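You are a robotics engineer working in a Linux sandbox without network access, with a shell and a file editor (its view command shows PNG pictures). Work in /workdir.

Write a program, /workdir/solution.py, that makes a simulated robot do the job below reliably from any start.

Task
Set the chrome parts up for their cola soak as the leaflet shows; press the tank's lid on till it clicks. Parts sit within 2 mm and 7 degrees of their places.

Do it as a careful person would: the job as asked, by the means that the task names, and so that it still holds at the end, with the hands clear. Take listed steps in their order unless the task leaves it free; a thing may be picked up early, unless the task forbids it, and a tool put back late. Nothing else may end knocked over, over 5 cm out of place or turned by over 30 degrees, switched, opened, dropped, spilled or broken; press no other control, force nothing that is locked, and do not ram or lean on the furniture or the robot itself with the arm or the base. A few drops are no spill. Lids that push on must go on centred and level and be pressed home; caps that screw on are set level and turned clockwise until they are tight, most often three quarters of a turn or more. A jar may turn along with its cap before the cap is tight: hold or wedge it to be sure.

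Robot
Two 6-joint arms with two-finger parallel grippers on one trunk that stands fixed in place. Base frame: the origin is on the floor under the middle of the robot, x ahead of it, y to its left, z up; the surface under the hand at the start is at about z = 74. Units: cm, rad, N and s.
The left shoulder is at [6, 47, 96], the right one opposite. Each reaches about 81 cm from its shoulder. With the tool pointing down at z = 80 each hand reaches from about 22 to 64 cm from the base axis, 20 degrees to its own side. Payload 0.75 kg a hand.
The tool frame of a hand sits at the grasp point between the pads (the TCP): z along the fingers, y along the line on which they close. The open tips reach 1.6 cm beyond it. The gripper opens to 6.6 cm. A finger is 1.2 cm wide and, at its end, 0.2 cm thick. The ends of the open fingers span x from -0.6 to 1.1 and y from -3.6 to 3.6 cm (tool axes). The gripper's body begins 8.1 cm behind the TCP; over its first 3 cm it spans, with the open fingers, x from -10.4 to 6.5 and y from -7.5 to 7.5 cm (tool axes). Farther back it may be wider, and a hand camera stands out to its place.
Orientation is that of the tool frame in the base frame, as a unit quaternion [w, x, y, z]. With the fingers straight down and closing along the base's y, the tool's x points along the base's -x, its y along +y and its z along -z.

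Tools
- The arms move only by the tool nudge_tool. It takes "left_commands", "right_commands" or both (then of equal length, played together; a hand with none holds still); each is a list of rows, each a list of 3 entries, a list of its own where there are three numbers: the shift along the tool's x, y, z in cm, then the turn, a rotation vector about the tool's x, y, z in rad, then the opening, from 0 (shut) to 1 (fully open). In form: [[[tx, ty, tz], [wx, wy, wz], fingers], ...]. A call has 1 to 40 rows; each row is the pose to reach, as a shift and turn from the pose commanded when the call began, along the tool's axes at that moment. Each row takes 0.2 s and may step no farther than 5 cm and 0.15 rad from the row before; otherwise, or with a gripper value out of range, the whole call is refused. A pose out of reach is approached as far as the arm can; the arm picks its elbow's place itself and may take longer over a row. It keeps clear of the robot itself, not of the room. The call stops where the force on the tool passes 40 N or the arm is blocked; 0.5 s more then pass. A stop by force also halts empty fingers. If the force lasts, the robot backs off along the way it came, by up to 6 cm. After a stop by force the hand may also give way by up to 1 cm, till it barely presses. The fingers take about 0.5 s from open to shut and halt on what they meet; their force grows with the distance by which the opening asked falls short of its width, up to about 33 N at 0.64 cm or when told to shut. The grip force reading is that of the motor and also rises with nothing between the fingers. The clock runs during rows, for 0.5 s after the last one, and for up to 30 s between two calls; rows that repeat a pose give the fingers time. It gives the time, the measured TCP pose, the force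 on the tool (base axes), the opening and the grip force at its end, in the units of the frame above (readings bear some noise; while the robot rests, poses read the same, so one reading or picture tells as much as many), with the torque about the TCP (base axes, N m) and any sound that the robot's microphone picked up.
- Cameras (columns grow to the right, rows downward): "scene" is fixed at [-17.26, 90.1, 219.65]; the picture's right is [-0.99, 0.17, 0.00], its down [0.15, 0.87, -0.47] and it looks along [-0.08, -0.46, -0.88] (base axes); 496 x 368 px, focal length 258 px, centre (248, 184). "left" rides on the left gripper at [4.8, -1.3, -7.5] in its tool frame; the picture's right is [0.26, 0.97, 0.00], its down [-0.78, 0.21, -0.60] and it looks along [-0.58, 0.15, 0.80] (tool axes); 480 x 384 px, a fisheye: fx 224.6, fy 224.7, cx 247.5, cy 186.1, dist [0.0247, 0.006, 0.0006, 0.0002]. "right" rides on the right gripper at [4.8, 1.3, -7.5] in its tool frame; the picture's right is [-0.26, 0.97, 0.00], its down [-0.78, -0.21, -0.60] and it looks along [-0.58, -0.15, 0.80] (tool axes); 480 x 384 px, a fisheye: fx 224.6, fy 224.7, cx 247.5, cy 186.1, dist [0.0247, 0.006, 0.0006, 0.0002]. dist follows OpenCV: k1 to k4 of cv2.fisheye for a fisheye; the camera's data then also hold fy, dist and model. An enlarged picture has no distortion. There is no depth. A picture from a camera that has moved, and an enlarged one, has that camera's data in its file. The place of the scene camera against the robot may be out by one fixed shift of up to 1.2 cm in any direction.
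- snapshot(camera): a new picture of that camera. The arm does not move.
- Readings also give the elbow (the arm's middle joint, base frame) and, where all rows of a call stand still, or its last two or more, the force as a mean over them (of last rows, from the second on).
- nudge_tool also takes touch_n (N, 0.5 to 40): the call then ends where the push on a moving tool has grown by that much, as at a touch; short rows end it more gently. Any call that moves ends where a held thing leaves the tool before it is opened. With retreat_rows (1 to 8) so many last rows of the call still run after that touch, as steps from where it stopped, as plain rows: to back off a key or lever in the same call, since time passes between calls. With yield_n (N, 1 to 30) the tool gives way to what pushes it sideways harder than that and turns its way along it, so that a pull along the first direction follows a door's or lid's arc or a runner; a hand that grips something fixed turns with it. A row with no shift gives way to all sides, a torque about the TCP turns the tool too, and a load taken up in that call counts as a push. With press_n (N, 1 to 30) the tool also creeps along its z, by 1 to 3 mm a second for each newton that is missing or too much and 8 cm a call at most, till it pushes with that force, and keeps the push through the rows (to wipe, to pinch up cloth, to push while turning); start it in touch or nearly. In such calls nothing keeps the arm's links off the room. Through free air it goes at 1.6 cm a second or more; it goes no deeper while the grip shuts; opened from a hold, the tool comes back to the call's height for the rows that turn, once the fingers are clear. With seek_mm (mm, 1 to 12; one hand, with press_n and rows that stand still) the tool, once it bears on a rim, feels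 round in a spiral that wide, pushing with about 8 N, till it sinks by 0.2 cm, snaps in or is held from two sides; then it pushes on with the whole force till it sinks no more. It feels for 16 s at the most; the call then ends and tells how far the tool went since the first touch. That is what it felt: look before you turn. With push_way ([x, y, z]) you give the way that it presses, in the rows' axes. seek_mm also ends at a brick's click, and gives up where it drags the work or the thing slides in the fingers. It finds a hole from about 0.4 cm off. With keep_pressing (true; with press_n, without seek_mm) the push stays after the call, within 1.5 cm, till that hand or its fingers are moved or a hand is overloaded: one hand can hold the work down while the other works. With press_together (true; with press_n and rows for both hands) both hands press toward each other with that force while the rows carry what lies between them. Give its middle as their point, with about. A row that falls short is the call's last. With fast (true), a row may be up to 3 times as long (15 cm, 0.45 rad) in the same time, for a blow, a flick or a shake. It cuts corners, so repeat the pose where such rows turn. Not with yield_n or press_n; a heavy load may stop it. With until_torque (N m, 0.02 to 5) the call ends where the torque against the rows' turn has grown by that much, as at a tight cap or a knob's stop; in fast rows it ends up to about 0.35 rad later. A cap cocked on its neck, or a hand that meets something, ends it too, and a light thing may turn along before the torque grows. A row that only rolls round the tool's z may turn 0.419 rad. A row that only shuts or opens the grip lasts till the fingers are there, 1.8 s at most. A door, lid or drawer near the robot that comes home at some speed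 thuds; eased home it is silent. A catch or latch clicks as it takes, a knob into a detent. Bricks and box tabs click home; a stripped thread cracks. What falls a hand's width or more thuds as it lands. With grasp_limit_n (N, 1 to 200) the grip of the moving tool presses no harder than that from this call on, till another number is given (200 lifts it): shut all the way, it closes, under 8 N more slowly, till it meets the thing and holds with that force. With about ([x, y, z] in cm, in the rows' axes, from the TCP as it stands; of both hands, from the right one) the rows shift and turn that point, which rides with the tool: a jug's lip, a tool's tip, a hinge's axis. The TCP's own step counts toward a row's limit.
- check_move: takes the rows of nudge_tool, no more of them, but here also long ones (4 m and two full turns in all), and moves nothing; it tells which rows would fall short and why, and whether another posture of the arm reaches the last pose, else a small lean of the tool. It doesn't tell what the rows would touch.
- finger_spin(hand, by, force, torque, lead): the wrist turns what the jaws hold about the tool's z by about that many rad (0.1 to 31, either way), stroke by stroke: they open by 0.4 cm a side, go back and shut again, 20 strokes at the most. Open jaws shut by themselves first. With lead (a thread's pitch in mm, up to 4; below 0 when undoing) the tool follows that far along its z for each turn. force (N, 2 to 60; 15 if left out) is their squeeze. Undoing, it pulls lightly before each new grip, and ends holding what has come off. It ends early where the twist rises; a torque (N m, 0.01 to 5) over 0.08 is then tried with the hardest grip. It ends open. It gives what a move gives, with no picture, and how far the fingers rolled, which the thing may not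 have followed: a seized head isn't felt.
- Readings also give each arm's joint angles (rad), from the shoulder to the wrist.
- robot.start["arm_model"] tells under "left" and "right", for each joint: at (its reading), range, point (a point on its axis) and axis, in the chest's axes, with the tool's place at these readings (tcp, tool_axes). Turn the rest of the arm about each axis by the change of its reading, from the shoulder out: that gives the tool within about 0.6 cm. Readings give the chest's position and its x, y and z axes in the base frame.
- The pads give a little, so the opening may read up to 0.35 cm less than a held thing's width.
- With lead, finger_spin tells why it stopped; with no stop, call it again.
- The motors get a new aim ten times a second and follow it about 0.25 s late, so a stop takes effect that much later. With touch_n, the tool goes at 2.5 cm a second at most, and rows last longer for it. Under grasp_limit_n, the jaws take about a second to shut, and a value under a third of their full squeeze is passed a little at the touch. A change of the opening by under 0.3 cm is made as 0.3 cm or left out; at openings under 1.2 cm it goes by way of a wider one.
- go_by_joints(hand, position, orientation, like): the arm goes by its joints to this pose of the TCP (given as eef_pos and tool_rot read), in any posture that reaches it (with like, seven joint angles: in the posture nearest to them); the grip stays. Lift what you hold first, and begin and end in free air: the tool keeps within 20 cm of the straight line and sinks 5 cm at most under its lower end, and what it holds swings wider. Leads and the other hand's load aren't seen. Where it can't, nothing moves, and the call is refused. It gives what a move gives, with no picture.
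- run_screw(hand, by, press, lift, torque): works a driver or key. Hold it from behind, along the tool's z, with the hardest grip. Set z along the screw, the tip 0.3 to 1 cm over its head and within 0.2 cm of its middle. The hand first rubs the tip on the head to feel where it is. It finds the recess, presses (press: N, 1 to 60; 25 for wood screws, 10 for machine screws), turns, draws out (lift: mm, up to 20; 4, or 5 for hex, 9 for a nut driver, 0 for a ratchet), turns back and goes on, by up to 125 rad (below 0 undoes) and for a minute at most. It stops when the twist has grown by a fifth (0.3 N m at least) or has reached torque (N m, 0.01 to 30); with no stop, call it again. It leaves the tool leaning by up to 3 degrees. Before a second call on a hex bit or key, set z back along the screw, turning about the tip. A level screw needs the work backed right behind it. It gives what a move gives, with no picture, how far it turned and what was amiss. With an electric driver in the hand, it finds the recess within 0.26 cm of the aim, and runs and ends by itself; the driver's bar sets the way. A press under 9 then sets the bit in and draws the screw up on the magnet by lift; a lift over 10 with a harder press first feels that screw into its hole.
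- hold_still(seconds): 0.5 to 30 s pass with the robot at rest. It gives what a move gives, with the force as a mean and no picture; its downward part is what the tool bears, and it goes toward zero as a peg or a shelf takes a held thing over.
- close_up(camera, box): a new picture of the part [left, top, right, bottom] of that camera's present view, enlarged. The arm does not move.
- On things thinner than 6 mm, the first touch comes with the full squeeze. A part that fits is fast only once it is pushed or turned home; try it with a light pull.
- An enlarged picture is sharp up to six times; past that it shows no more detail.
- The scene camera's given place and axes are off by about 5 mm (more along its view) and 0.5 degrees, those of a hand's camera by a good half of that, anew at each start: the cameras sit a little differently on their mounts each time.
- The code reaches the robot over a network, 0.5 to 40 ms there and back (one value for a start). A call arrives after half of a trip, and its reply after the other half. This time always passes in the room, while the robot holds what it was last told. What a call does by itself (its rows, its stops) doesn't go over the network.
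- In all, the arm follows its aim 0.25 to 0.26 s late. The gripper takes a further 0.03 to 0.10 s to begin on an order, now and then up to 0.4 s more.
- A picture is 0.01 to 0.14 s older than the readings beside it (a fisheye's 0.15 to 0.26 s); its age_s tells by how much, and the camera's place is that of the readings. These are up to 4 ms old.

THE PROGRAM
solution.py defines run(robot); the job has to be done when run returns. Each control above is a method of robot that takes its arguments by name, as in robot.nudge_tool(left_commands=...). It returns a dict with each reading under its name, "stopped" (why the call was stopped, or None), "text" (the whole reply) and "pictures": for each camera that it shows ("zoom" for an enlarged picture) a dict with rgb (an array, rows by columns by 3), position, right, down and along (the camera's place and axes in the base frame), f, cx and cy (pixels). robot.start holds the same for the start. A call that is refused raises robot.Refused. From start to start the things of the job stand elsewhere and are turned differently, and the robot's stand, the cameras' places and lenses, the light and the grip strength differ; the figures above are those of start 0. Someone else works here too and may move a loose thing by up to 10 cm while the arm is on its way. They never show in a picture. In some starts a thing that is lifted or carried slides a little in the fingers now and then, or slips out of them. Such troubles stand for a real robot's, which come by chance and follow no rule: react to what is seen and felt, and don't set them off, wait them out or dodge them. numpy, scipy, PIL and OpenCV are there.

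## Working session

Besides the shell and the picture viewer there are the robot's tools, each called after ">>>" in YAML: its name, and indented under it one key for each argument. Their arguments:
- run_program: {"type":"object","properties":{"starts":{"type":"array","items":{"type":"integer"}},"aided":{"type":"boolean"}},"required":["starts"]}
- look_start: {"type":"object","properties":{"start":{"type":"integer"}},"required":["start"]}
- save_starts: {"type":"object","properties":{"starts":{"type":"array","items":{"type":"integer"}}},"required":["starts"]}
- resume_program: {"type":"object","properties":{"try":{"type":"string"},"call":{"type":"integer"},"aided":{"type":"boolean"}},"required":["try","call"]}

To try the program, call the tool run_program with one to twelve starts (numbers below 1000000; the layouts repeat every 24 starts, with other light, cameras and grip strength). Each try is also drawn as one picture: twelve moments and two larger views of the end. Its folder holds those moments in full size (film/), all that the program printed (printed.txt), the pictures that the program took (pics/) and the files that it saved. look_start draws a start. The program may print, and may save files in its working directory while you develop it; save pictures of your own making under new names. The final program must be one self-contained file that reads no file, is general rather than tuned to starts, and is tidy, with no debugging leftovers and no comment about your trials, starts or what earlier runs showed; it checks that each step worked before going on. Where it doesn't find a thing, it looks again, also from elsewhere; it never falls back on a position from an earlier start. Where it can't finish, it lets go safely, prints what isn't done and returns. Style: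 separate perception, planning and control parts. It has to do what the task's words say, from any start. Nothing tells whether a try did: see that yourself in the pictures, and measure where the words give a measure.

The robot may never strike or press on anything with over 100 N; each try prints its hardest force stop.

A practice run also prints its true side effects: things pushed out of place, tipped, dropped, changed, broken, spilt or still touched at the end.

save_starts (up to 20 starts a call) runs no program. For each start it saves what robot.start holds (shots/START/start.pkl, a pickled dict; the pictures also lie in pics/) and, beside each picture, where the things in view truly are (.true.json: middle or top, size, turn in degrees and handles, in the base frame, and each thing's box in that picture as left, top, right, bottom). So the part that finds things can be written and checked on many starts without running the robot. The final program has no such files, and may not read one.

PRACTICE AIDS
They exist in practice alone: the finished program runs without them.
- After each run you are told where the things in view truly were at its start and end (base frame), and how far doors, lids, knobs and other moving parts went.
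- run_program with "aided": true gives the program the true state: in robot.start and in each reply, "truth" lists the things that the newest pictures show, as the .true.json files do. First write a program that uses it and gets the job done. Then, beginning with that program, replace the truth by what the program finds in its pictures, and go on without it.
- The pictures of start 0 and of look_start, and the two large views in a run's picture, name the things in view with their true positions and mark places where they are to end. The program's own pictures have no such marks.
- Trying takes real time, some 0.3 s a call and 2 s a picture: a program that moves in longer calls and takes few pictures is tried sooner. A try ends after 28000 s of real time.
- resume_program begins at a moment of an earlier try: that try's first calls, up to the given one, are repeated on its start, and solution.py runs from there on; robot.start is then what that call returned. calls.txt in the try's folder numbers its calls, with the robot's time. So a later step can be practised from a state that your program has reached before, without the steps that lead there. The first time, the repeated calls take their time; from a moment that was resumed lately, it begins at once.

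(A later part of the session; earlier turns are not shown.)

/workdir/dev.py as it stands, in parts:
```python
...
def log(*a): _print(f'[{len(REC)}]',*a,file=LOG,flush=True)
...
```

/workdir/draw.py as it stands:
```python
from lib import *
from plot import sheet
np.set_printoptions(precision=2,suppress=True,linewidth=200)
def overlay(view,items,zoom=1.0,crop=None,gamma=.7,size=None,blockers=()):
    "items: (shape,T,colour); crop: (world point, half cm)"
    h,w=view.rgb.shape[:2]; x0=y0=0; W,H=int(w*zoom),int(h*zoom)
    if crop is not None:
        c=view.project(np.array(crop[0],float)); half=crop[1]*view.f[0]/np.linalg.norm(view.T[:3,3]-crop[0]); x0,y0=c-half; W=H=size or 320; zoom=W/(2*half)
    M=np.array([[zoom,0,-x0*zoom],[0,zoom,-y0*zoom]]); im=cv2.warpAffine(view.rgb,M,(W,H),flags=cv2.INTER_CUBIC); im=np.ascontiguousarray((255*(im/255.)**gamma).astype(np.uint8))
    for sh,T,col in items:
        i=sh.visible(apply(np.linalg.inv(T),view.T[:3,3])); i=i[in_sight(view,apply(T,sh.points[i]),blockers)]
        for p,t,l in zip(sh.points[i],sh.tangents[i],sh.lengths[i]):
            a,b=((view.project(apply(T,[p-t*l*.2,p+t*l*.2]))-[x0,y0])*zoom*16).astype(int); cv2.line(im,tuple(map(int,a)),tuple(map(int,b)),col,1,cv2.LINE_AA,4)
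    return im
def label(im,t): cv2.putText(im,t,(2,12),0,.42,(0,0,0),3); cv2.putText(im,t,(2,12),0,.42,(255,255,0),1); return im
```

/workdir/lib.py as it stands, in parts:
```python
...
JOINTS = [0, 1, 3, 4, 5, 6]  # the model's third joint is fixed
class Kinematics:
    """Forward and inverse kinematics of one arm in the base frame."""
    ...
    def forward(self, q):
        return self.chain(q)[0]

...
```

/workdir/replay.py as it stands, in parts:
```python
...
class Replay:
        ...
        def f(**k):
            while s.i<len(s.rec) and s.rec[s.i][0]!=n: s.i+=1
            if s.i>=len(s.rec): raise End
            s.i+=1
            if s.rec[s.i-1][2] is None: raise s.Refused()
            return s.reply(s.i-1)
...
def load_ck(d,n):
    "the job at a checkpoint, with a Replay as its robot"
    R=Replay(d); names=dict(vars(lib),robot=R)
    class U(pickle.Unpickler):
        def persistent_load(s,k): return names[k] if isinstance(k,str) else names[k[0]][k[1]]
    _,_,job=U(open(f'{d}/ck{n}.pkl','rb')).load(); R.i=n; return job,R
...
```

>>> run_program:
  starts: [9,1,5]

```text
start 9: the program ran to its end; ended at 674 s after 683 calls; force stops 0; side effects: none; picture: runs/025_start9/film.png
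truly, at the start (base frame, cm): yellow soak rack middle [60.8, 25.1, 76.9], turned -115.0 degrees; large chrome rim middle [52.4, 41.7, 75.5], turned -89.0 degrees; large chrome rim middle [29.5, 13.4, 74.9], turned 142.0 degrees; large chrome grille middle [42.1, -2.9, 76.1], turned 172.0 degrees; long chrome bumper middle [34.7, -15.2, 74.7], turned -107.0 degrees; small red funnel middle [38.6, 6.9, 77.1], turned 81.0 degrees; blue tank lid middle [59.0, -15.4, 76.0], turned -108.0 degrees; wooden funnel stand middle [45.3, -15.5, 75.6], turned -90.0 degrees; shipping label middle [45.5, -38.0, 81.5], turned -90.0 degrees; glass soak tank middle [57.8, 6.0, 77.7], turned -90.0 degrees; label feeder middle [48.1, -38.0, 77.7], turned -90.0 degrees; green project board middle [64.8, 6.0, 74.3], turned -90.0 degrees
truly, at the end (base frame, cm): yellow soak rack middle [45.0, 4.3, 77.4], turned -101.0 degrees; large chrome rim middle [44.1, -0.3, 76.4], turned 23.0 degrees; large chrome rim middle [45.9, 8.9, 76.4], turned 87.0 degrees; large chrome grille middle [48.5, 3.6, 77.0], turned 80.0 degrees; long chrome bumper middle [41.5, 5.0, 76.8], turned -101.0 degrees; small red funnel middle [45.0, 4.2, 83.5], turned 88.0 degrees; blue tank lid middle [45.0, 4.3, 81.4], turned -101.0 degrees; shipping label middle [45.5, -38.0, 81.5], turned -90.0 degrees; brown carton left wall middle [28.0, -54.0, 74.8], turned to 2.0 degrees (shut 90.0, open 0.0); label feeder middle [48.1, -38.0, 77.7], turned -90.0 degrees; brown carton left bottom flap middle [19.5, -54.0, 74.8], turned to 0.0 degrees (shut 90.0, open 0.0); brown carton left top flap middle [36.5, -54.0, 74.8], turned to 0.0 degrees (shut 90.0, open 0.0); brown carton middle [28.0, -57.5, 74.2], turned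 -90.0 degrees; brown carton front bottom flap middle [19.1, -57.5, 74.2], turned to 0.0 degrees (shut 90.0, open 0.0); brown carton front top flap middle [36.9, -57.5, 74.2], turned to 0.0 degrees (shut 90.0, open 0.0); blue rim set box middle [48.0, -52.5, 75.5], turned -90.0 degrees
truly, parts that move: brown carton left wall turns from 90 (shut) to 0 (open) degrees: 2 at the start, 2 to 2 on the way, 2 at the end; brown carton left bottom flap turns from 90 (shut) to 0 (open) degrees: 0 at the start, 0 to 0 on the way, 0 at the end; brown carton left top flap turns from 90 (shut) to 0 (open) degrees: 0 at the start, 0 to 0 on the way, 0 at the end; brown carton front bottom flap turns from 90 (shut) to 0 (open) degrees: 0 at the start, 0 to 0 on the way, 0 at the end; brown carton front top flap turns from 90 (shut) to 0 (open) degrees: 0 at the start, 0 to 0 on the way, 0 at the end

start 1: the program ran to its end; ended at 587 s after 544 calls; force stops 0; side effects: none; picture: runs/025_start1/film.png
truly, at the start (base frame, cm): yellow soak rack middle [59.3, 18.5, 76.9], turned -90.0 degrees; large chrome rim middle [49.2, 27.9, 75.5], turned -169.0 degrees; large chrome rim middle [38.7, 18.4, 75.5], turned -177.0 degrees; large chrome grille middle [35.4, -6.1, 75.9], turned 166.0 degrees; long chrome bumper middle [39.2, -13.9, 75.9], turned -27.0 degrees; small red funnel middle [45.3, -25.5, 77.3], turned -90.0 degrees; blue tank lid middle [61.3, -26.5, 76.0], turned 74.0 degrees; wooden funnel stand middle [45.3, -25.5, 75.6], turned -90.0 degrees; glass soak tank middle [57.8, -4.0, 77.7], turned -90.0 degrees; shipping label middle [45.5, -48.0, 81.5], turned -90.0 degrees; green project board middle [64.8, -4.0, 74.3], turned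 -90.0 degrees
truly, at the end (base frame, cm): yellow soak rack middle [45.2, 3.1, 77.4], turned -106.0 degrees; large chrome rim middle [43.9, -1.4, 76.4], turned -82.0 degrees; large chrome rim middle [46.4, 7.6, 76.4], turned -104.0 degrees; large chrome grille middle [48.6, 2.1, 77.0], turned 74.0 degrees; long chrome bumper middle [41.8, 4.1, 76.8], turned -106.0 degrees; small red funnel middle [45.2, 3.2, 83.5], turned 88.0 degrees; blue tank lid middle [45.2, 3.1, 81.4], turned 74.0 degrees; shipping label middle [45.5, -48.0, 81.5], turned -90.0 degrees; wooden funnel stand middle [45.3, -25.5, 75.6], turned -90.0 degrees; label feeder middle [48.1, -48.0, 77.7], turned -90.0 degrees; teal club t-shirt middle [50.5, 49.1, 78.1], its own corners (two of the hem, then the upper outer ends) [[36.9, 53.5, 74.2], [50.5, 50.9, 74.1], [41.9, 41.4, 74.3], [43.5, 57.0, 74.1]], the middle of its top edge [64.4, 48.2, 74.9], 13% lying open; brown carton left wall middle [28.0, -64.0, 74.8], turned to 2.0 degrees (shut 90.0, open 0.0); brown carton left bottom flap middle [19.5, -64.0, 74.8], turned to 0.0 degrees (shut 90.0, open 0.0); brown carton left top flap middle [36.5, -64.0, 74.8], turned to 0.0 degrees (shut 90.0, open 0.0); brown carton middle [28.0, -67.5, 74.2], turned -90.0 degrees; brown carton front bottom flap middle [19.1, -67.5, 74.2], turned to 0.0 degrees (shut 90.0, open 0.0)
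truly, parts that move: brown carton left wall turns from 90 (shut) to 0 (open) degrees: 2 at the start, 2 to 2 on the way, 2 at the end; brown carton left bottom flap turns from 90 (shut) to 0 (open) degrees: 0 at the start, 0 to 0 on the way, 0 at the end; brown carton left top flap turns from 90 (shut) to 0 (open) degrees: 0 at the start, 0 to 0 on the way, 0 at the end; brown carton front bottom flap turns from 90 (shut) to 0 (open) degrees: 0 at the start, 0 to 0 on the way, 0 at the end; brown carton front top flap turns from 90 (shut) to 0 (open) degrees: 0 at the start, 0 to 0 on the way, 0 at the end

start 5: the program ran to its end; ended at 1122 s after 974 calls; force stops 0; side effects: none; picture: runs/025_start5/film.png
truly, at the start (base frame, cm): yellow soak rack middle [61.4, 18.3, 76.9], turned -81.0 degrees; large chrome rim middle [41.8, 33.2, 75.3], turned -4.0 degrees; large chrome rim middle [33.4, 21.6, 74.9], turned -74.0 degrees; large chrome grille middle [36.3, 0.3, 75.9], turned -5.0 degrees; long chrome bumper middle [42.2, -14.5, 75.9], turned -32.0 degrees; small red funnel middle [35.4, -28.8, 75.6], turned 82.0 degrees; blue tank lid middle [59.8, -27.5, 76.0], turned -90.0 degrees; wooden funnel stand middle [45.3, -25.5, 75.6], turned -90.0 degrees; glass soak tank middle [57.8, -4.0, 77.7], turned -90.0 degrees; shipping label middle [45.5, -48.0, 81.5], turned -90.0 degrees; green project board middle [64.8, -4.0, 74.3], turned -90.0 degrees; label feeder middle [48.1, -48.0, 77.7], turned -90.0 degrees
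truly, at the end (base frame, cm): yellow soak rack middle [45.0, 2.7, 77.4], turned -95.0 degrees; large chrome rim middle [44.6, -2.0, 76.4], turned 154.0 degrees; large chrome rim middle [45.4, 7.4, 76.4], turned 12.0 degrees; large chrome grille middle [48.5, 2.3, 77.0], turned 85.0 degrees; long chrome bumper middle [41.4, 3.0, 76.8], turned -95.0 degrees; small red funnel middle [35.4, -28.8, 75.6], turned 82.0 degrees; blue tank lid middle [59.5, -27.3, 76.0], turned -90.0 degrees; shipping label middle [45.5, -48.0, 81.5], turned -90.0 degrees; wooden funnel stand middle [45.3, -25.5, 75.6], turned -90.0 degrees; label feeder middle [48.1, -48.0, 77.7], turned -90.0 degrees; teal club t-shirt middle [50.5, 49.1, 78.1], its own corners (two of the hem, then the upper outer ends) [[36.9, 53.5, 74.2], [50.5, 50.9, 74.1], [41.9, 41.4, 74.3], [43.5, 57.0, 74.1]], the middle of its top edge [64.4, 48.2, 74.9], 13% lying open; brown carton left wall middle [28.0, -64.0, 74.8], turned to 2.0 degrees (shut 90.0, open 0.0); brown carton left bottom flap middle [19.5, -64.0, 74.8], turned to 0.0 degrees (shut 90.0, open 0.0); brown carton left top flap middle [36.5, -64.0, 74.8], turned to 0.0 degrees (shut 90.0, open 0.0); brown carton middle [28.0, -67.5, 74.2], turned -90.0 degrees; brown carton front bottom flap middle [19.1, -67.5, 74.2], turned to 0.0 degrees (shut 90.0, open 0.0)
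truly, parts that move: brown carton left wall turns from 90 (shut) to 0 (open) degrees: 2 at the start, 2 to 2 on the way, 2 at the end; brown carton left bottom flap turns from 90 (shut) to 0 (open) degrees: 0 at the start, 0 to 0 on the way, 0 at the end; brown carton left top flap turns from 90 (shut) to 0 (open) degrees: 0 at the start, 0 to 0 on the way, 0 at the end; brown carton front bottom flap turns from 90 (shut) to 0 (open) degrees: 0 at the start, 0 to 0 on the way, 0 at the end; brown carton front top flap turns from 90 (shut) to 0 (open) degrees: 0 at the start, 0 to 0 on the way, 0 at the end
Trouble: the left arm was stopped on its way: stopped in row 6 (left hand): the held thing left the tool; the commanded pose is now the measured one
Trouble: the right arm was stopped on its way: stopped in row 9 (right hand): the held thing left the tool; the commanded pose is now the measured one
Trouble: the fingers did not get round the bumper
Trouble: the fingers did not get round the bumper
Trouble: the fingers did not get round the lid
Not done: the lid onto the tank
Not done: the funnel into the lid's neck
```

```bash
cd /workdir && ls -la --time-style=full-iso runs/025_start*/rec.pkl && cat > lg.sh <<'E'
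#!/bin/sh
# short log: lg.sh RUN
grep -v -e anchor -e CHECK -e '\] fit' -e '\] settle' -e pushed -e '\] sunk' -e release -e STATE runs/$1/log.txt | cut -c1-${2:-170}
E
chmod +x lg.sh; ./lg.sh 025_start5 260
```

```text
-rw-r--r-- 1 agent agent 2588422 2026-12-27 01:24:50.117425192 +0000 runs/025_start1/rec.pkl
-rw-r--r-- 1 agent agent 3335688 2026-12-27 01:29:13.181437768 +0000 runs/025_start5/rec.pkl
-rw-r--r-- 1 agent agent 2810379 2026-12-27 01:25:52.861428191 +0000 runs/025_start9/rec.pkl
[0] take_stock
[68] STOCK ack(61.2 18.4 77.0 -81/1) lid(59.6 -27.5 76.0 90/0) nel(35.2 -28.8 75.5 -153/63) ank(57.6 -3.9 77.6 -90/0) and(45.1 -25.5 75.6 0/0) rim(41.6 33.2 75.3 1/13) rim(33.2 21.7 74.9 0/0) lle(36.2 0.3 75.8 175/8) per(42.0 -14.5 75.9 148/1)
[68] bring_tank
[68] move left grille 0.8 tilt 8
[68] pick left grille 0.8 tilt 8
[101] drag tank 
[101] pick right tank 0.6 tilt 20
[131] pick left rack 1.0 tilt 28
[142] insert left rack rack
[144] STOP nudge_tool stopped in row 6 (left hand): the held thing left the tool; the commanded pose is now the measured one
[144] put_away left rack
[149] take_stock
[194] STOCK lid(59.6 -27.5 76.0 90/0) nel(35.2 -28.8 75.5 -153/63) ank(45.0 2.8 77.6 -95/0) and(45.1 -25.5 75.6 0/0) rim(41.6 33.2 75.3 1/13) rim(33.2 21.7 74.9 0/0) lle(43.1 17.5 76.1 -180/0) per(42.0 -14.5 75.9 148/1) ack(59.2 16.6 77.0 -82/0)
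[194] pick left rack 0.7 tilt 28
[205] insert left rack rack
[236] pick left rim 0.8 tilt 6
[250] insert left rim rim
[291] pick left rim 1.3 tilt 8
[302] insert left rim rim
[340] pick left grille 1.2 tilt 13
[353] insert left grille grille
[393] pick right bumper 2.5 tilt 13
[409] insert right bumper bumper
[411] STOP nudge_tool stopped in row 9 (right hand): the held thing left the tool; the commanded pose is now the measured one
[411] put_away right bumper
[416] take_stock
[466] STOCK lid(59.6 -27.5 76.0 90/0) nel(35.2 -28.8 75.5 -153/63) ank(45.0 2.8 77.6 -95/0) and(45.1 -25.5 75.6 0/0) rim(44.3 -1.9 76.4 -95/0) rim(45.2 7.5 76.3 -95/0) lle(48.4 2.5 76.9 85/0) ack(44.8 2.8 77.3 -95/0) per(43.1 -9.7 75.2 -30/89)
[466] pick left bumper 3.6 tilt 45
[466] hand_over left bumper 3.6 tilt 45
[466] pick right bumper 0.1 tilt 1
[483] take_stock
[529] STOCK lid(59.6 -27.5 76.0 90/0) nel(35.2 -28.8 75.5 -153/63) ank(45.0 2.8 77.6 -95/0) and(45.1 -25.5 75.6 0/0) rim(44.3 -1.9 76.4 -95/0) rim(45.2 7.5 76.3 -95/0) lle(48.4 2.5 76.9 85/0) ack(44.8 2.8 77.3 -95/0) per(43.1 -9.7 75.2 -30/90)
[529] pick left bumper 3.6 tilt 45
[529] hand_over left bumper 3.6 tilt 45
[529] pick right bumper 0.1 tilt 1
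[546] take_stock
[592] STOCK lid(59.6 -27.5 76.0 90/0) nel(35.2 -28.8 75.5 -153/63) ank(45.0 2.8 77.6 -95/0) and(45.1 -25.5 75.6 0/0) rim(44.3 -1.9 76.4 -95/0) rim(45.2 7.5 76.3 -95/0) lle(48.4 2.5 76.9 85/0) ack(44.8 2.8 77.3 -95/0) per(42.7 -9.6 75.3 -32/91)
[592] pick left bumper 3.6 tilt 40
[592] hand_over left bumper 3.6 tilt 40
[592] pick right bumper 0.1 tilt 8
[630] insert left bumper bumper
[723] check_load
[734] pick left rack 0.4 tilt 20
[745] insert left rack rack
[777] pick left rack 0.4 tilt 20
[788] insert left rack rack
[823] pick left rack 0.4 tilt 20
[834] insert left rack rack
[868] pick left rack 0.4 tilt 20
[880] insert left rack rack
[913] pick left rack 0.4 tilt 20
[923] insert left rack rack
[956] pick right lid 2.0 tilt 20
```

View /workdir/runs/025_start5/fits1.jpg

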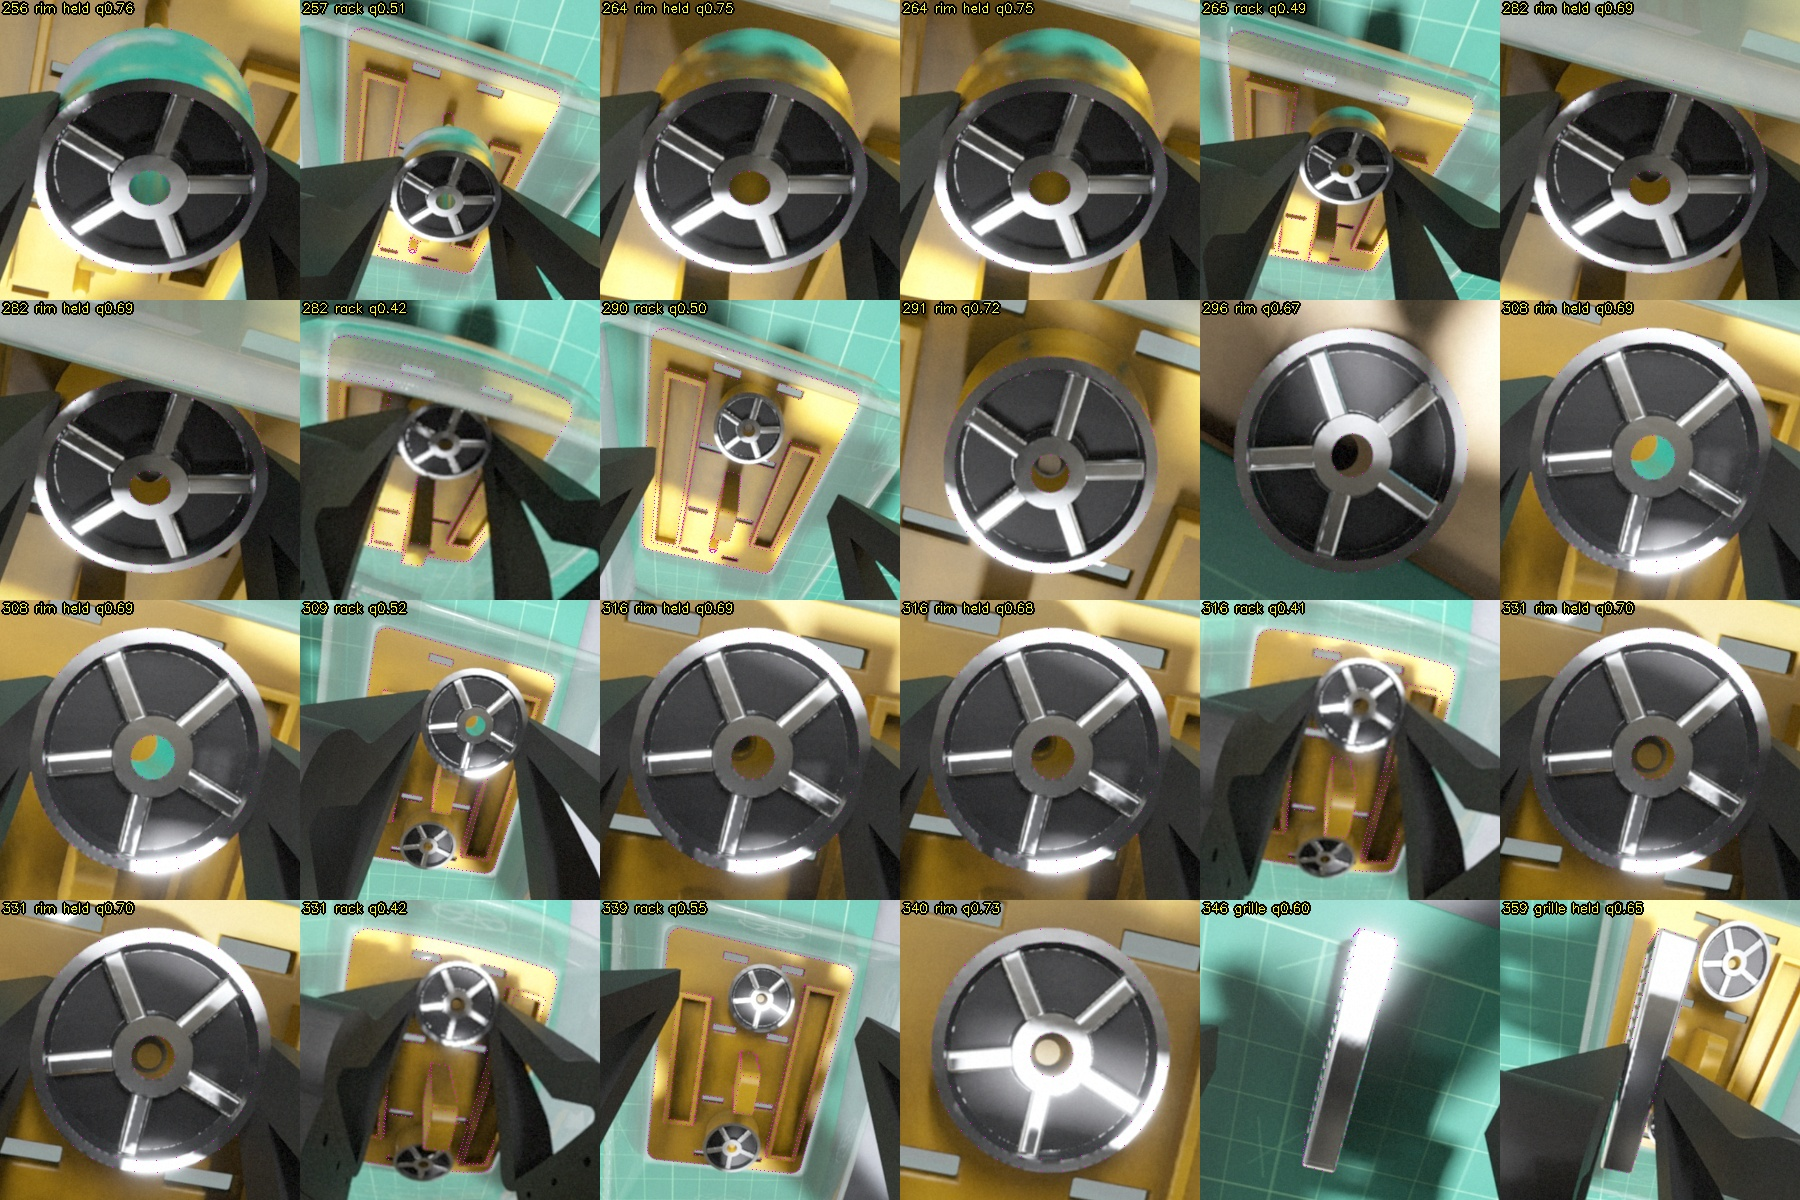

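```bash
cd /workdir && sel(){ awk -v a=$2 -v b=$3 '{n=substr($1,2)+0} n>=a&&n<=b' runs/$1/log.txt | grep -v CHECK | cut -c1-${4:-200}; }; cat > sel.sh <<'E'
#!/bin/sh
awk -v a=$2 -v b=$3 '{n=substr($1,2)+0} n>=a&&n<=b' runs/$1/log.txt | grep -v -e CHECK -e 'anchor True' | cut -c1-${4:-200}
E
chmod +x sel.sh; ./sel.sh 025_start5 466 483; ./sel.sh 025_start5 529 546;  ./sel.sh 025_start5 956 974; ./sel.sh 025_start5 723 823 | grep -v -e 'fit rim' -e 'fit gri' -e 'fit bum'
```

```text
[466] fit bumper q0.59 seen 46 (1.0 0.7 1.6 mm; 2.0 -1.2 -0.2 deg)
[466] STOCK lid(59.6 -27.5 76.0 90/0) nel(35.2 -28.8 75.5 -153/63) ank(45.0 2.8 77.6 -95/0) and(45.1 -25.5 75.6 0/0) rim(44.3 -1.9 76.4 -95/0) rim(45.2 7.5 76.3 -95/0) lle(48.4 2.5 76.9 85/0) ack(44.8
[466] STATE rim(4.71 -0.04 0.43 0/0) rim(-4.70 0.00 0.42 -0/0) lle(0.04 3.69 0.40 180/0) ack(0.03 -0.19 0.50 0/1)
[466] pick left bumper 3.6 tilt 45
[466] hand_over left bumper 3.6 tilt 45
[466] pick right bumper 0.1 tilt 1
[471] fit bumper q0.44 seen 45 (-0.2 -0.1 0.0 mm; 1.4 -1.0 -0.2 deg)
[474] settle 1 0.17 (-1.4 -0.5 -1.9 mm; -0.6 0.3 -0.1 deg)
[478] settle 4 0.78 (-5.3 5.6 -1.4 mm; -1.5 -0.7 0.5 deg)
[483] take_stock
[529] STOCK lid(59.6 -27.5 76.0 90/0) nel(35.2 -28.8 75.5 -153/63) ank(45.0 2.8 77.6 -95/0) and(45.1 -25.5 75.6 0/0) rim(44.3 -1.9 76.4 -95/0) rim(45.2 7.5 76.3 -95/0) lle(48.4 2.5 76.9 85/0) ack(44.8
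[529] STATE rim(4.71 -0.04 0.43 0/0) rim(-4.70 0.00 0.42 -0/0) lle(0.04 3.69 0.40 180/0) ack(0.03 -0.19 0.50 0/1)
[529] pick left bumper 3.6 tilt 45
[529] hand_over left bumper 3.6 tilt 45
[529] pick right bumper 0.1 tilt 1
[534] fit bumper q0.37 seen 37 (-3.8 1.3 1.1 mm; 0.2 -1.5 -1.6 deg)
[537] settle 1 0.05 (0.1 -0.4 -0.3 mm; -0.1 0.4 -0.2 deg)
[541] settle 4 0.60 (-4.0 4.3 -0.3 mm; -1.6 -0.6 0.7 deg)
[546] take_stock
[956] fit bumper q0.37 seen 50 (-0.0 0.0 0.2 mm; 0.1 0.3 -0.0 deg)
[956] STATE rim(4.71 0.03 0.42 -0/0) rim(-4.71 -0.02 0.43 0/0) lle(0.02 3.56 0.41 179/0) ack(0.12 -0.05 0.50 -0/1) per(0.01 -3.69 0.42 0/0)
[956] pick right lid 2.0 tilt 20
[961] fit lid q0.67 seen 104 (-0.0 0.0 -0.4 mm; 0.0 0.0 0.1 deg)
[963] settle 0 0.10 (-0.8 0.4 0.8 mm; -0.1 -0.4 0.3 deg)
[967] settle 4 0.70 (-2.7 6.5 0.1 mm; -0.5 -0.3 0.6 deg)
[723] STATE rim(4.71 -0.04 0.43 0/0) rim(-4.70 0.00 0.42 -0/0) lle(0.04 3.69 0.40 180/0) ack(0.17 0.04 0.59 -1/0) per(0.04 -3.64 0.41 -0/0)
[723] check_load
[729] fit tank q0.59 seen 91 (-1.1 0.5 0.1 mm; 0.3 0.3 0.1 deg)
[730] fit rack q0.56 seen 136 (1.1 -0.5 -0.1 mm; -0.8 -0.1 -0.2 deg)
[734] pick left rack 0.4 tilt 20
[739] fit rack q0.58 seen 142 (-0.0 -0.2 0.0 mm; -0.7 -0.3 -0.1 deg)
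[741] settle 0 0.19 (0.3 1.6 -2.4 mm; 0.2 0.2 0.3 deg)
[743] settle 2 0.07 (-0.4 0.1 -0.6 mm; 0.1 0.7 -0.1 deg)
[745] insert left rack rack
[746] settle 1 0.09 (0.0 -0.2 -1.8 mm; 0.0 0.3 -0.4 deg)
[748] fit rack held q0.56 seen 73 (-0.1 -0.0 0.4 mm; -0.7 0.2 0.3 deg)
[748] fit rack held q0.56 seen 73 (-0.1 -0.0 0.4 mm; -0.8 0.2 0.4 deg)
[748] fit tank q0.48 seen 31 (0.2 -0.5 0.1 mm; -0.5 -0.2 -0.2 deg)
[752] settle 4 0.09 (0.6 -0.3 0.0 mm; -0.6 0.5 0.1 deg)
[756] sunk 0.32 -0.2 0.2 4.8 | 0.6 -0.5 3.6 | 0.7 -0.4 3.5 | 0.8 -0.2 3.2 p1.5 F5
[758] fit rack held q0.59 seen 72 (0.1 -0.1 -0.0 mm; 0.0 -0.2 0.0 deg)
[758] fit rack held q0.58 seen 72 (0.1 -0.2 -0.0 mm; 0.0 -0.2 0.0 deg)
[758] fit tank q0.49 seen 27 (0.1 0.0 0.2 mm; -0.1 -0.2 0.1 deg)
[758] release left rack tank
[765] fit tank q0.71 seen 86 (0.2 0.1 -0.4 mm; 0.2 0.1 -0.1 deg)
[766] fit rack q0.58 seen 134 (0.6 -1.5 0.2 mm; -0.5 0.0 -0.2 deg)
[772] fit tank q0.59 seen 92 (-0.4 0.1 0.2 mm; -0.0 0.3 0.1 deg)
[773] fit rack q0.55 seen 153 (0.3 -0.0 -0.2 mm; -0.5 -0.1 -0.1 deg)
[777] pick left rack 0.4 tilt 20
[782] fit rack q0.59 seen 141 (0.1 -0.1 0.1 mm; -0.5 -0.2 -0.1 deg)
[784] settle 0 0.10 (0.8 -0.1 -1.2 mm; -0.1 0.1 0.3 deg)
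[786] settle 2 0.07 (0.4 -0.4 0.5 mm; 0.3 0.6 -0.1 deg)
[788] insert left rack rack
[792] settle 4 0.09 (-0.3 0.3 -1.6 mm; -0.1 0.4 0.3 deg)
[794] fit rack held q0.58 seen 73 (-0.1 -0.0 0.6 mm; -0.4 0.3 0.2 deg)
[794] fit rack held q0.58 seen 73 (-0.1 -0.0 0.6 mm; -0.4 0.3 0.2 deg)
[794] fit tank q0.49 seen 30 (0.2 -0.4 0.0 mm; -0.1 -0.4 -0.1 deg)
[798] settle 4 0.08 (-0.2 -0.0 0.4 mm; -0.7 0.7 -0.1 deg)
[802] sunk 0.28 0.1 0.5 5.2 | 0.4 0.2 3.5 | 0.8 -0.0 3.1 | 1.0 -0.0 2.8 p1.5 F5
[804] fit rack held q0.55 seen 71 (0.1 -0.1 -0.0 mm; -0.4 -0.2 0.2 deg)
[804] fit rack held q0.54 seen 72 (0.1 -0.1 -0.1 mm; -0.5 -0.2 0.2 deg)
[804] fit tank q0.50 seen 28 (0.0 0.1 0.1 mm; -0.1 -0.3 0.1 deg)
[804] release left rack tank
[811] fit tank q0.72 seen 85 (0.1 0.3 -0.3 mm; 0.2 0.4 -0.2 deg)
[812] fit rack q0.58 seen 135 (0.8 -0.9 0.1 mm; -0.6 0.0 -0.1 deg)
[818] fit tank q0.58 seen 92 (-0.3 0.2 0.2 mm; -0.1 0.3 0.1 deg)
[819] fit rack q0.54 seen 151 (0.3 -0.0 -0.1 mm; -0.5 -0.1 -0.1 deg)
[823] pick left rack 0.4 tilt 20
```

```bash
cd /workdir && cat > st.py <<'E'
from replay import *
import sys
R=Replay('runs/'+sys.argv[1]); a,b=map(int,sys.argv[2:4]); K={s:Kinematics(R.start['arm_model'][s],np.array([0,0,96.])) for s in('left','right')}
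for i in range(a,b):
    n,k,r=R.rec[i]
    if not r or n in('snapshot','close_up'): continue
    s=k.get('hand') or ('left' if 'left_commands' in k else 'right' if 'right_commands' in k else s)
    q=np.array(r[s+'_joint angles'])[JOINTS]; T=K[s].forward(q)
    print(i+1,n[:5],s[0],np.array(r[s+'_eef_pos']),'F',np.array(r[s+'_force']),'op',r[s+'_opening'],'q',(q*1000).astype(int),('lead %s'%((np.array(k['like'])[JOINTS]-q)*1000).round().astype(int)) if 'like' in k else 'rows %d'%len(k.get(s+'_commands',[])),r.get('heard') or '',r['stopped'] or '')
E
python3 st.py 025_start5 471 481; python3 st.py 025_start5 960 970
```

```text
472 nudge r [ 47.25 -11.5   81.46] F [1.7 0.3 2.4] op 3.49 q [  716   841  1073   -12  1234 -1880] rows 3  
473 nudge r [ 46.   -10.25  79.35] F [-0.4  0.9  1.3] op 3.49 q [  747   853  1127   -12  1147 -1876] rows 2  
474 go_by r [ 47.01 -11.48  79.35] F [ 1.1 -0.7 -2.7] op 3.49 q [  719   852  1129   -14  1148 -1869] lead [ -3 -44  -9   4  -2  -3]  
475 go_by r [ 46.65 -10.9   76.73] F [-1.3 -2.   4.1] op 3.49 q [  733   901  1129   -21  1100 -1871] lead [ 0 -3 -7  4 -1 -2]  
476 go_by r [ 47.11 -11.6   76.4 ] F [ 1.2 -0.1 -1.2] op 3.49 q [  716   906  1129   -14  1098 -1873] lead [  1 -29  -7  -2  -2   5]  
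477 go_by r [ 46.71 -10.87  76.9 ] F [ 2.9  2.  -2.3] op 3.49 q [  728   897  1129    -7  1098 -1876] lead [  2 -41  -6   4   0  -3]  
478 go_by r [ 46.64 -10.85  76.59] F [-1.7 -1.9  0.8] op 3.49 q [  740   902  1129   -40  1096 -1845] lead [ 3 -5 -7 -3  2  1]  
479 go_by r [ 46.31 -10.5   76.53] F [ 0.6  0.6 -0.3] op 3.49 q [  749   904  1129   -42  1096 -1847] lead [  6 -24  -7   4  -1   1]  
480 nudge r [ 46.28 -10.49  76.54] F [-0.5 -0.8 -0.8] op 3.87 q [  750   904  1129   -42  1098 -1848] rows 3  
481 go_by r [45.8  -9.96 78.6 ] F [ 2.8  2.5 -2.7] op 3.9 q [  763   866  1129   -40  1131 -1850] lead [  2 -40  -7   0   3   1]  
962 nudge r [ 59.09 -27.9   82.79] F [1.1 0.6 1.6] op 4.58 q [ 290  681 1379  229  770 2524] rows 3  
963 nudge r [ 59.25 -27.84  80.62] F [-3.5 -0.1  1.2] op 4.58 q [ 290  724 1379  239  728 2508] rows 3  
964 go_by r [ 58.97 -27.32  77.73] F [-2.1  0.   1.6] op 4.58 q [ 304  780 1379  241  682 2505] lead [ 0 -6 -7  5 -6 -7]  
965 go_by r [ 59.15 -27.24  77.71] F [ 2.1  0.4 -0.5] op 4.58 q [ 312  780 1379  202  667 2538] lead [  5 -24  -7 -11  -5   8]  
966 go_by r [ 59.51 -27.87  77.81] F [ 1.4  1.1 -1.2] op 4.58 q [ 291  780 1379  241  665 2503] lead [  0 -23  -7   1   8   1]  
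967 go_by r [ 59.08 -27.23  77.76] F [ 1.4  0.4 -1.9] op 4.58 q [ 304  780 1379  241  674 2505] lead [  2 -23  -7  -3   6  -1]  
968 go_by r [ 58.96 -26.96  77.75] F [ 2.1 -0.1 -0.3] op 4.58 q [ 312  780 1379  232  674 2515] lead [  6 -24  -7   6   2  -9]  
969 nudge r [ 58.88 -26.66  77.78] F [ 4.3  0.8 -1.4] op 4.99 q [ 316  780 1379  237  672 2508] rows 3  
970 go_by r [ 58.72 -26.03  80.08] F [ 5.3  2.1 -2.2] op 4.99 q [ 328  735 1379  222  707 2519] lead [  2 -37  -6  -4   9   7]  
```

```bash
cd /workdir && cat > fr.py <<'E'
from replay import *
import sys,os
d='runs/'+sys.argv[1]
for n in sorted(int(f[2:-4]) for f in os.listdir(d) if f.startswith('ck')):
    job,R=load_ck(d,n); print(n,*[(a.friction.x.T*1000).round(1).tolist() for a in job.arms if a.side[0] in sys.argv[2]])
E
python3 fr.py 025_start5 r | uniq -f1; python3 st.py 025_start5 396 411
```

```text
0 [[0.0, -18.0, -7.0, 0.0, -1.0, 0.0], [3.3, 13.5, 6.0, 3.0, 4.5, 4.0]]
131 [[18.9, -20.4, -7.0, 4.6, -1.8, -6.6], [9.9, 21.1, 6.0, 1.1, 1.7, 5.4]]
409 [[14.4, -22.7, -7.0, 1.8, -0.6, -1.2], [15.7, 20.4, 6.0, 1.3, 1.7, 3.1]]
416 [[14.4, -21.3, -7.0, 1.8, -1.2, -1.5], [15.7, 19.7, 6.0, 1.3, 1.4, 2.9]]
483 [[14.6, -22.5, -7.0, 2.0, 0.6, -0.8], [15.2, 18.1, 6.0, 1.7, 1.9, 2.7]]
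546 [[14.3, -23.1, -7.0, -3.7, 0.6, 1.9], [15.9, 18.2, 6.0, 2.0, 2.1, 2.0]]
630 [[14.3, -24.1, -6.6, -3.5, -0.1, 0.0], [15.6, 17.8, 6.0, 2.0, 2.4, 1.7]]
397 nudge r [ 44.42 -15.84  82.35] F [ 0.3 -0.9  1.7] op 6.59 q [ 602  721 1290  208 1244 1100] rows 3  
398 hold_ r [ 44.41 -15.85  82.33] F [1.2 1.  1.1] op 6.59 q [ 602  721 1292  208 1243 1100] rows 0  
401 nudge r [ 44.42 -15.85  82.32] F [1.6 0.8 2.2] op 3.01 q [ 602  721 1292  208 1243 1100] rows 3  
402 nudge r [ 44.44 -15.87  80.2 ] F [-5.1 -2.9  1.9] op 3.01 q [ 604  773 1271  204 1237 1110] rows 2  
403 go_by r [ 44.4  -15.26  80.57] F [ 0.2 -0.1 -1.3] op 3.01 q [ 621  764 1269  185 1227 1115] lead [  1 -43  -5   1  -7   3]  
404 go_by r [ 44.78 -15.52  80.6 ] F [ 1.4  0.6 -1. ] op 3.01 q [ 613  764 1269  187 1222 1115] lead [ -2 -21  -7   1   0   4]  
405 go_by r [ 44.95 -15.9   77.66] F [ 0.4 -0.1  0.4] op 3.01 q [ 606  820 1269  187 1178 1103] lead [-3 -1 -8  2  1 -5]  
406 go_by r [ 44.57 -15.47  77.89] F [ 0.1  0.1 -3.2] op 3.01 q [ 618  817 1267  183 1183 1119] lead [  1 -43  -5  -1  -6  -2]  
407 go_by r [ 45.04 -15.98  77.92] F [ 1.5  0.5 -0.8] op 3.01 q [ 604  817 1267  183 1183 1107] lead [ -1 -23  -6   2   0  -1]  
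408 go_by r [ 44.65 -15.52  77.93] F [1.5 0.5 0.4] op 3.01 q [ 614  817 1267  187 1183 1101] lead [  4 -23  -7  -2  -1   5]  
409 nudge r [ 44.64 -15.52  77.93] F [ 1.4  0.1 -0.1] op 1.34 q [ 616  817 1267  182 1183 1107] rows 3  
410 nudge r [ 44.26 -14.7   79.92] F [ 4.2  3.8 -2.4] op 1.34 q [ 634  780 1264  182 1211 1119] rows 2  
411 nudge r [42.58 -5.12 85.99] F [ 0.3 -0.3  0.4] op 0.0 q [ 784  826  960  201 1354 1901] rows 16  stopped in row 9 (right hand): the held thing left the tool; the commanded pose is now the measured one
```

```bash
cd /workdir && cat > fr2.py <<'E'
from replay import *
import sys
for d in sys.argv[1:]:
  R=Replay('runs/'+d)
  for s in('left','right'):
    q0=None; D=[]
    for n,k,r in R.rec:
        if not r or s+'_joint angles' not in r: continue
        q=np.array(r[s+'_joint angles'])[JOINTS]
        if n=='go_by_joints' and k['hand']==s and q0 is not None and abs(r[s+'_force'][2])<4.5: D.append(np.r_[np.array(k['like'])[JOINTS]-q,q-q0]*1000)
        q0=q
    D=np.array(D)
    if len(D)<20: continue
    def f(j):
        a,b=D[D[:,6+j]>2.5,j],D[D[:,6+j]<-2.5,j]
        return '%4.0f±%.0f/%4.0f±%.0f'%(np.median(a),1.5*np.median(abs(a-np.median(a))),np.median(b),1.5*np.median(abs(b-np.median(b)))) if min(len(a),len(b))>2 else ' '*13
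    print(d,s[0],len(D),' |'.join(f(j) for j in range(6)))
E
python3 fr2.py 020_start0 025_start1 025_start5 025_start9 2>/dev/null; for r in 1 9; do python3 fr.py 025_start$r lr | uniq -f1 | sed -n '2p;$p'; done; ./sel.sh 025_start5 101 131; ./sel.sh 025_start1 60 100 | grep -A12 drag
```

```text
020_start0 l 123    2±1/  -4±1 |  -7±3/ -40±4 |  -1±6/  -5±2 |   2±4/  -0±2 |   1±6/  -3±4 |   2±4/  -2±4
020_start0 r 56               |  -8±2/ -44±2 |              |   1±3/   0±4 |   1±5/  -4±5 |  -2±7/   1±5
025_start1 l 88               |  -8±1/ -39±3 |              |   5±2/  -0±3 |   3±2/  -3±4 |   6±3/  -3±3
025_start1 r 91    1±1/  -1±1 |  -7±1/ -42±2 |  -5±7/ -14±6 |   4±4/  -1±4 |  -3±4/  -2±4 |   1±5/  -1±4
025_start5 l 228               |  -6±2/ -41±4 |  -8±3/ -10±3 |   4±4/  -2±3 |  -1±4/  -1±5 |   4±3/  -1±4
025_start5 r 44    2±1/  -1±2 |  -5±1/ -41±2 |              |  -1±2/  -0±6 |   1±5/  -1±3 |   1±4/  -1±4
025_start9 l 171               |  -6±3/ -41±4 |  -8±5/ -10±6 |   2±3/  -1±3 |  -1±4/  -2±4 |   2±4/  -2±3
025_start9 r 45               | -11±2/ -38±4 |              |   2±6/   2±4 |   1±4/  -3±5 |   3±3/  -3±3
94 [[0.0, -18.0, -7.0, 0.0, -1.0, 0.0], [3.3, 13.5, 6.0, 3.0, 4.5, 4.0]] [[7.4, -21.0, -7.0, 1.5, 1.1, -5.3], [5.9, 16.8, 6.0, 4.2, 6.2, 0.9]]
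543 [[0.0, -20.7, -5.8, 2.4, -0.2, 2.0], [3.3, 19.3, 6.3, 3.0, 4.9, 3.1]] [[-0.7, -24.7, -6.2, 1.4, -2.6, -2.1], [1.1, 17.2, 5.4, 4.0, 1.3, 3.5]]
162 [[1.0, -17.5, -7.0, 3.4, -4.8, -4.2], [3.0, 18.7, 6.0, 5.0, 1.0, 8.3]] [[0.0, -23.0, -6.0, -1.1, 0.3, -1.0], [3.3, 13.1, 6.1, 3.1, 3.1, 3.6]]
682 [[-0.5, -20.6, -12.2, 2.1, 1.4, -0.5], [1.7, 16.6, 9.8, 2.4, 3.1, 2.5]] [[1.5, -26.1, -9.4, 2.0, -3.5, -0.5], [2.8, 15.5, 6.8, 1.3, 4.1, 3.1]]
[101] fit grille q0.64 seen 27 (-0.1 0.1 0.0 mm; 0.1 0.0 0.5 deg)
[101] drag tank 
[101] pick right tank 0.6 tilt 20
[107] fit tank q0.79 seen 46 (-0.2 -0.0 -0.3 mm; 0.1 0.3 -0.1 deg)
[111] settle 2 0.31 (2.0 1.1 5.1 mm; 0.8 -1.1 0.0 deg)
[115] settle 4 0.08 (0.1 -0.3 0.9 mm; -0.1 0.1 0.1 deg)
[121] settle 2 1.10 (8.9 -6.3 1.0 mm; -0.4 0.2 -2.5 deg)
[121] release right tank
[131] fit tank q0.66 seen 91 (-2.3 -2.9 -0.6 mm; 0.2 0.0 -2.6 deg)
[131] STATE 
[131] pick left rack 1.0 tilt 28
[68] drag tank 
[68] pick right tank 0.7 tilt 20
[72] fit tank q0.82 seen 45 (-0.1 0.2 -0.2 mm; 0.1 0.3 -0.0 deg)
[75] settle 1 0.15 (-0.3 -0.4 -3.6 mm; 0.1 0.3 0.4 deg)
[77] settle 2 0.05 (-0.1 -0.3 -0.3 mm; -0.2 0.9 -0.1 deg)
[83] settle 2 0.64 (5.2 -3.6 0.1 mm; 0.5 0.8 -1.3 deg)
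[83] release right tank
[94] fit tank q0.66 seen 94 (1.3 -2.5 -0.3 mm; 0.4 0.2 -1.4 deg)
[94] STATE nel(0.00 0.00 0.20 0/0)
[94] pick left rack 1.1 tilt 28
[100] fit rack q0.73 seen 202 (-0.1 0.1 0.1 mm; 0.0 -0.2 -0.1 deg)
```

```bash
cd /workdir && python3 st.py 025_start5 752 764 | cut -c1-150; python3 st.py 025_start5 800 809 | cut -c1-150; ./sel.sh 025_start5 630 723 330 | grep -v -e 'fit rack' | uniq -w 30 | head -40
```

```text
753 go_by l [45.04  3.27 79.58] F [-0.7  0.7  0.5] op 0.9 q [ 749  880 1108  339  970 2079] lead [ 0 -7 -7 -1 -1 -3]  
754 go_by l [45.12  3.2  79.47] F [-0.6  0.   2.3] op 0.9 q [ 749  883 1108  339  963 2073] lead [ 0 -5 -6  1 -1  0]  
755 go_by l [45.14  3.21 79.46] F [-0.7  1.1  3. ] op 0.9 q [ 749  883 1108  339  963 2070] lead [ 0 -3 -7  1 -2  5]  
756 go_by l [45.15  3.22 79.42] F [-2.6  2.4  4.7] op 0.9 q [ 747  883 1108  342  963 2066] lead [ 2  0 -5 -2 -1 13]  
757 hold_ l [45.15  3.22 79.41] F [-2.7  2.8  4.7] op 0.9 q [ 747  885 1108  342  963 2066] rows 0  
759 go_by l [45.16  3.2  79.42] F [ 0.4 -1.4 -1.9] op 0.9 q [ 747  883 1108  342  962 2070] lead [  0 -24  -7   1  -1  -2]  
760 nudge l [45.16  3.2  79.43] F [ 0.8 -0.6 -0.4] op 1.41 q [ 749  883 1108  342  962 2070] rows 3  
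761 go_by l [45.14  3.14 81.62] F [ 3.1 -2.1 -1.7] op 1.41 q [ 747  843 1107  339  991 2084] lead [  1 -41  -6  -6   2   5]  
762 nudge l [45.01  3.34 86.04] F [-0.4 -0.5 -2. ] op 1.41 q [ 747  775 1082  316 1080 2117] rows 4  
763 nudge l [45.22  3.17 86.52] F [ 4.4 -4.6 -1.6] op 6.56 q [ 747  775 1068  314 1087 2126] rows 3  
764 hold_ l [45.22  3.17 86.54] F [ 4.7 -4.6 -1.4] op 6.56 q [ 747  775 1068  314 1087 2126] rows 0  
801 go_by l [45.15  3.24 79.51] F [-4.5  4.6  3.1] op 0.9 q [ 749  876 1119  339  951 2073] lead [ 0 -6 -6 -3  1  6]  
802 go_by l [45.16  3.25 79.48] F [-2.5  2.9  4.7] op 0.9 q [ 749  878 1117  339  951 2072] lead [ 0 -4 -2  5 -3  3]  
803 hold_ l [45.16  3.24 79.47] F [-2.5  1.3  4.9] op 0.9 q [ 749  878 1117  339  951 2070] rows 0  
805 go_by l [45.17  3.23 79.49] F [-1.4  1.6  0.2] op 0.9 q [ 749  878 1117  339  951 2072] lead [  0 -27  -5  -1  -3   0]  
806 nudge l [45.15  3.25 79.51] F [-1.2  1.8 -1.1] op 1.41 q [ 749  878 1117  337  953 2072] rows 3  
807 go_by l [45.09  3.36 81.55] F [-0.2  0.4 -1.2] op 1.41 q [ 749  840 1115  328  990 2084] lead [  0 -45  -4  -3  -8   6]  
808 nudge l [45.24  3.28 86.26] F [ 0.3 -0.2 -2.6] op 1.41 q [ 749  773 1077  307 1077 2126] rows 4  
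809 nudge l [45.31  3.31 86.41] F [-0.2 -0.8 -2.3] op 6.56 q [ 749  773 1073  302 1082 2128] rows 3  
[630] fit bumper held q0.33 seen 43 (-1.6 0.1 0.3 mm; 0.0 0.7 -0.9 deg)
[630] fit bumper held q0.37 seen 42 (-3.2 1.4 3.8 mm; -1.7 4.6 -2.6 deg)
[630] insert left bumper bumper
[634] anchor False (0.0 0.0 0.0 mm; 0.0 0.0 0.0 deg)
[634] fit bumper held q0.35 seen 44 (0.5 0.9 -1.0 mm; 1.4 -0.4 0.7 deg)
[634] fit bumper held q0.36 seen 44 (0.4 1.6 -2.1 mm; 2.6 -0.7 0.4 deg)
[637] settle 2 0.17 (-0.5 0.4 -3.6 mm; 0.7 -0.2 -0.2 deg)
[641] settle 1 0.08 (0.2 0.1 -0.9 mm; 0.7 -0.4 0.2 deg)
[643] anchor False (0.0 0.0 0.0 mm; 0.0 0.0 0.0 deg)
[643] fit bumper held q0.39 seen 44 (0.4 0.4 -0.9 mm; 0.5 -0.6 0.4 deg)
[647] settle 4 0.05 (0.3 0.2 0.5 mm; -0.1 0.5 0.1 deg)
[651] sunk 0.95 0.9 -0.6 11.9 | 0.7 -0.9 10.2 | 0.7 -0.9 9.7 | 0.9 -0.9 9.5 p1.5 F5
[653] fit bumper held q0.36 seen 38 (0.1 0.1 -0.2 mm; 0.4 0.0 0.3 deg)
[653] fit bumper held q0.37 seen 43 (0.2 0.1 -0.2 mm; 0.3 -0.5 0.1 deg)
[655] settle 2 0.06 (-0.4 0.0 -0.8 mm; -0.1 0.2 -0.1 deg)
[657] fit bumper held q0.42 seen 44 (0.1 -0.1 -0.2 mm; -0.2 -0.2 -0.1 deg)
[657] settle 0 0.04 (-0.1 -0.2 0.2 mm; -0.4 -0.0 -0.2 deg)
[661] sunk 0.90 -0.3 0.3 10.3 | 0.6 -0.9 9.6 | 0.4 -0.9 9.2 p1.5 F3 | 1.1 -1.5 9.0 p3.0 F6
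[663] fit bumper held q0.37 seen 38 (0.1 0.2 0.1 mm; 0.4 0.2 0.4 deg)
[665] settle 2 0.06 (-0.2 -0.2 0.2 mm; 0.7 0.0 -0.1 deg)
[667] fit bumper held q0.41 seen 44 (-0.1 -0.0 -0.0 mm; -0.0 0.3 0.1 deg)
[671] settle 4 0.11 (0.4 -0.7 1.6 mm; 0.1 -0.2 0.2 deg)
[675] sunk 0.89 -0.3 -0.4 11.3 | 0.3 -0.2 9.7 | 0.3 -0.3 9.3 | 0.6 -0.7 8.9 p1.5 F5
[677] fit bumper held q0.36 seen 38 (-0.2 0.0 0.1 mm; 0.1 0.5 0.1 deg)
[679] settle 2 0.08 (0.1 -0.6 -0.1 mm; 0.2 0.7 -0.1 deg)
[681] fit bumper held q0.42 seen 44 (0.3 -0.1 -0.1 mm; -0.2 -0.8 -0.1 deg)
[681] fit bumper held q0.43 seen 44 (0.3 -0.2 -0.1 mm; -0.3 -0.8 -0.1 deg)
[685] settle 4 0.13 (1.0 -0.6 1.6 mm; 0.1 -0.4 -0.1 deg)
[695] sunk 0.33 0.5 -0.7 13.3 | 0.2 -0.1 11.4 | 0.4 -0.4 10.9 | 0.1 -0.2 9.1 p1.5 F0 | 0.1 -0.4 7.9 p1.5 F2 | 0.2 -0.6 7.7 p1.5 F3 | 0.5 -1.1 6.9 p3.0 F4 | -0.1 -0.6 4.3 p3.0 F3 | -0.1 -0.6 3.6 p2.0 F4 | 0.0 -0.6 3.3 p3.5 F7
[697] fit bumper held q0.32 seen 37 (-0.1 -0.5 0.3 mm; -0.7 0.5 0.5 deg)
[697] fit bumper held q0.40 seen 38 (0.5 -3.1 8.2 mm; -9.0 2.3 1.8 deg)
[701] settle 4 0.20 (-0.6 1.6 -1.9 mm; 0.8 -0.0 0.1 deg)
[703] fit bumper held q0.40 seen 41 (-0.9 -0.0 -0.9 mm; 0.2 0.4 -1.5 deg)
[703] fit bumper held q0.41 seen 40 (0.3 0.7 -3.7 mm; 2.5 -1.4 -0.4 deg)
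[706] settle 3 0.04 (0.3 -0.2 -0.1 mm; 0.2 0.3 -0.1 deg)
[712] sunk 0.45 -0.7 -0.1 11.5 | -0.1 0.2 8.5 | 0.4 -0.3 6.6 | 0.7 -0.8 6.0 | 0.8 -0.6 4.7 p1.5 F3 | 0.9 -0.7 4.5 p1.5 F5
[714] fit bumper held q0.42 seen 36 (-0.5 0.2 -0.4 mm; 0.4 1.1 -0.6 deg)
[714] release left bumper rack
[723] fit bumper q0.35 seen 45 (-0.4 -0.4 0.1 mm; 0.1 0.2 -0.4 deg)
[723] STATE rim(4.71 -0.04 0.43 0/0) rim(-4.70 0.00 0.42 -0/0) lle(0.04 3.69 0.40 180/0) ack(0.17 0.04 0.59 -1/0) per(0.04 -3.64 0.41 -0/0)
```

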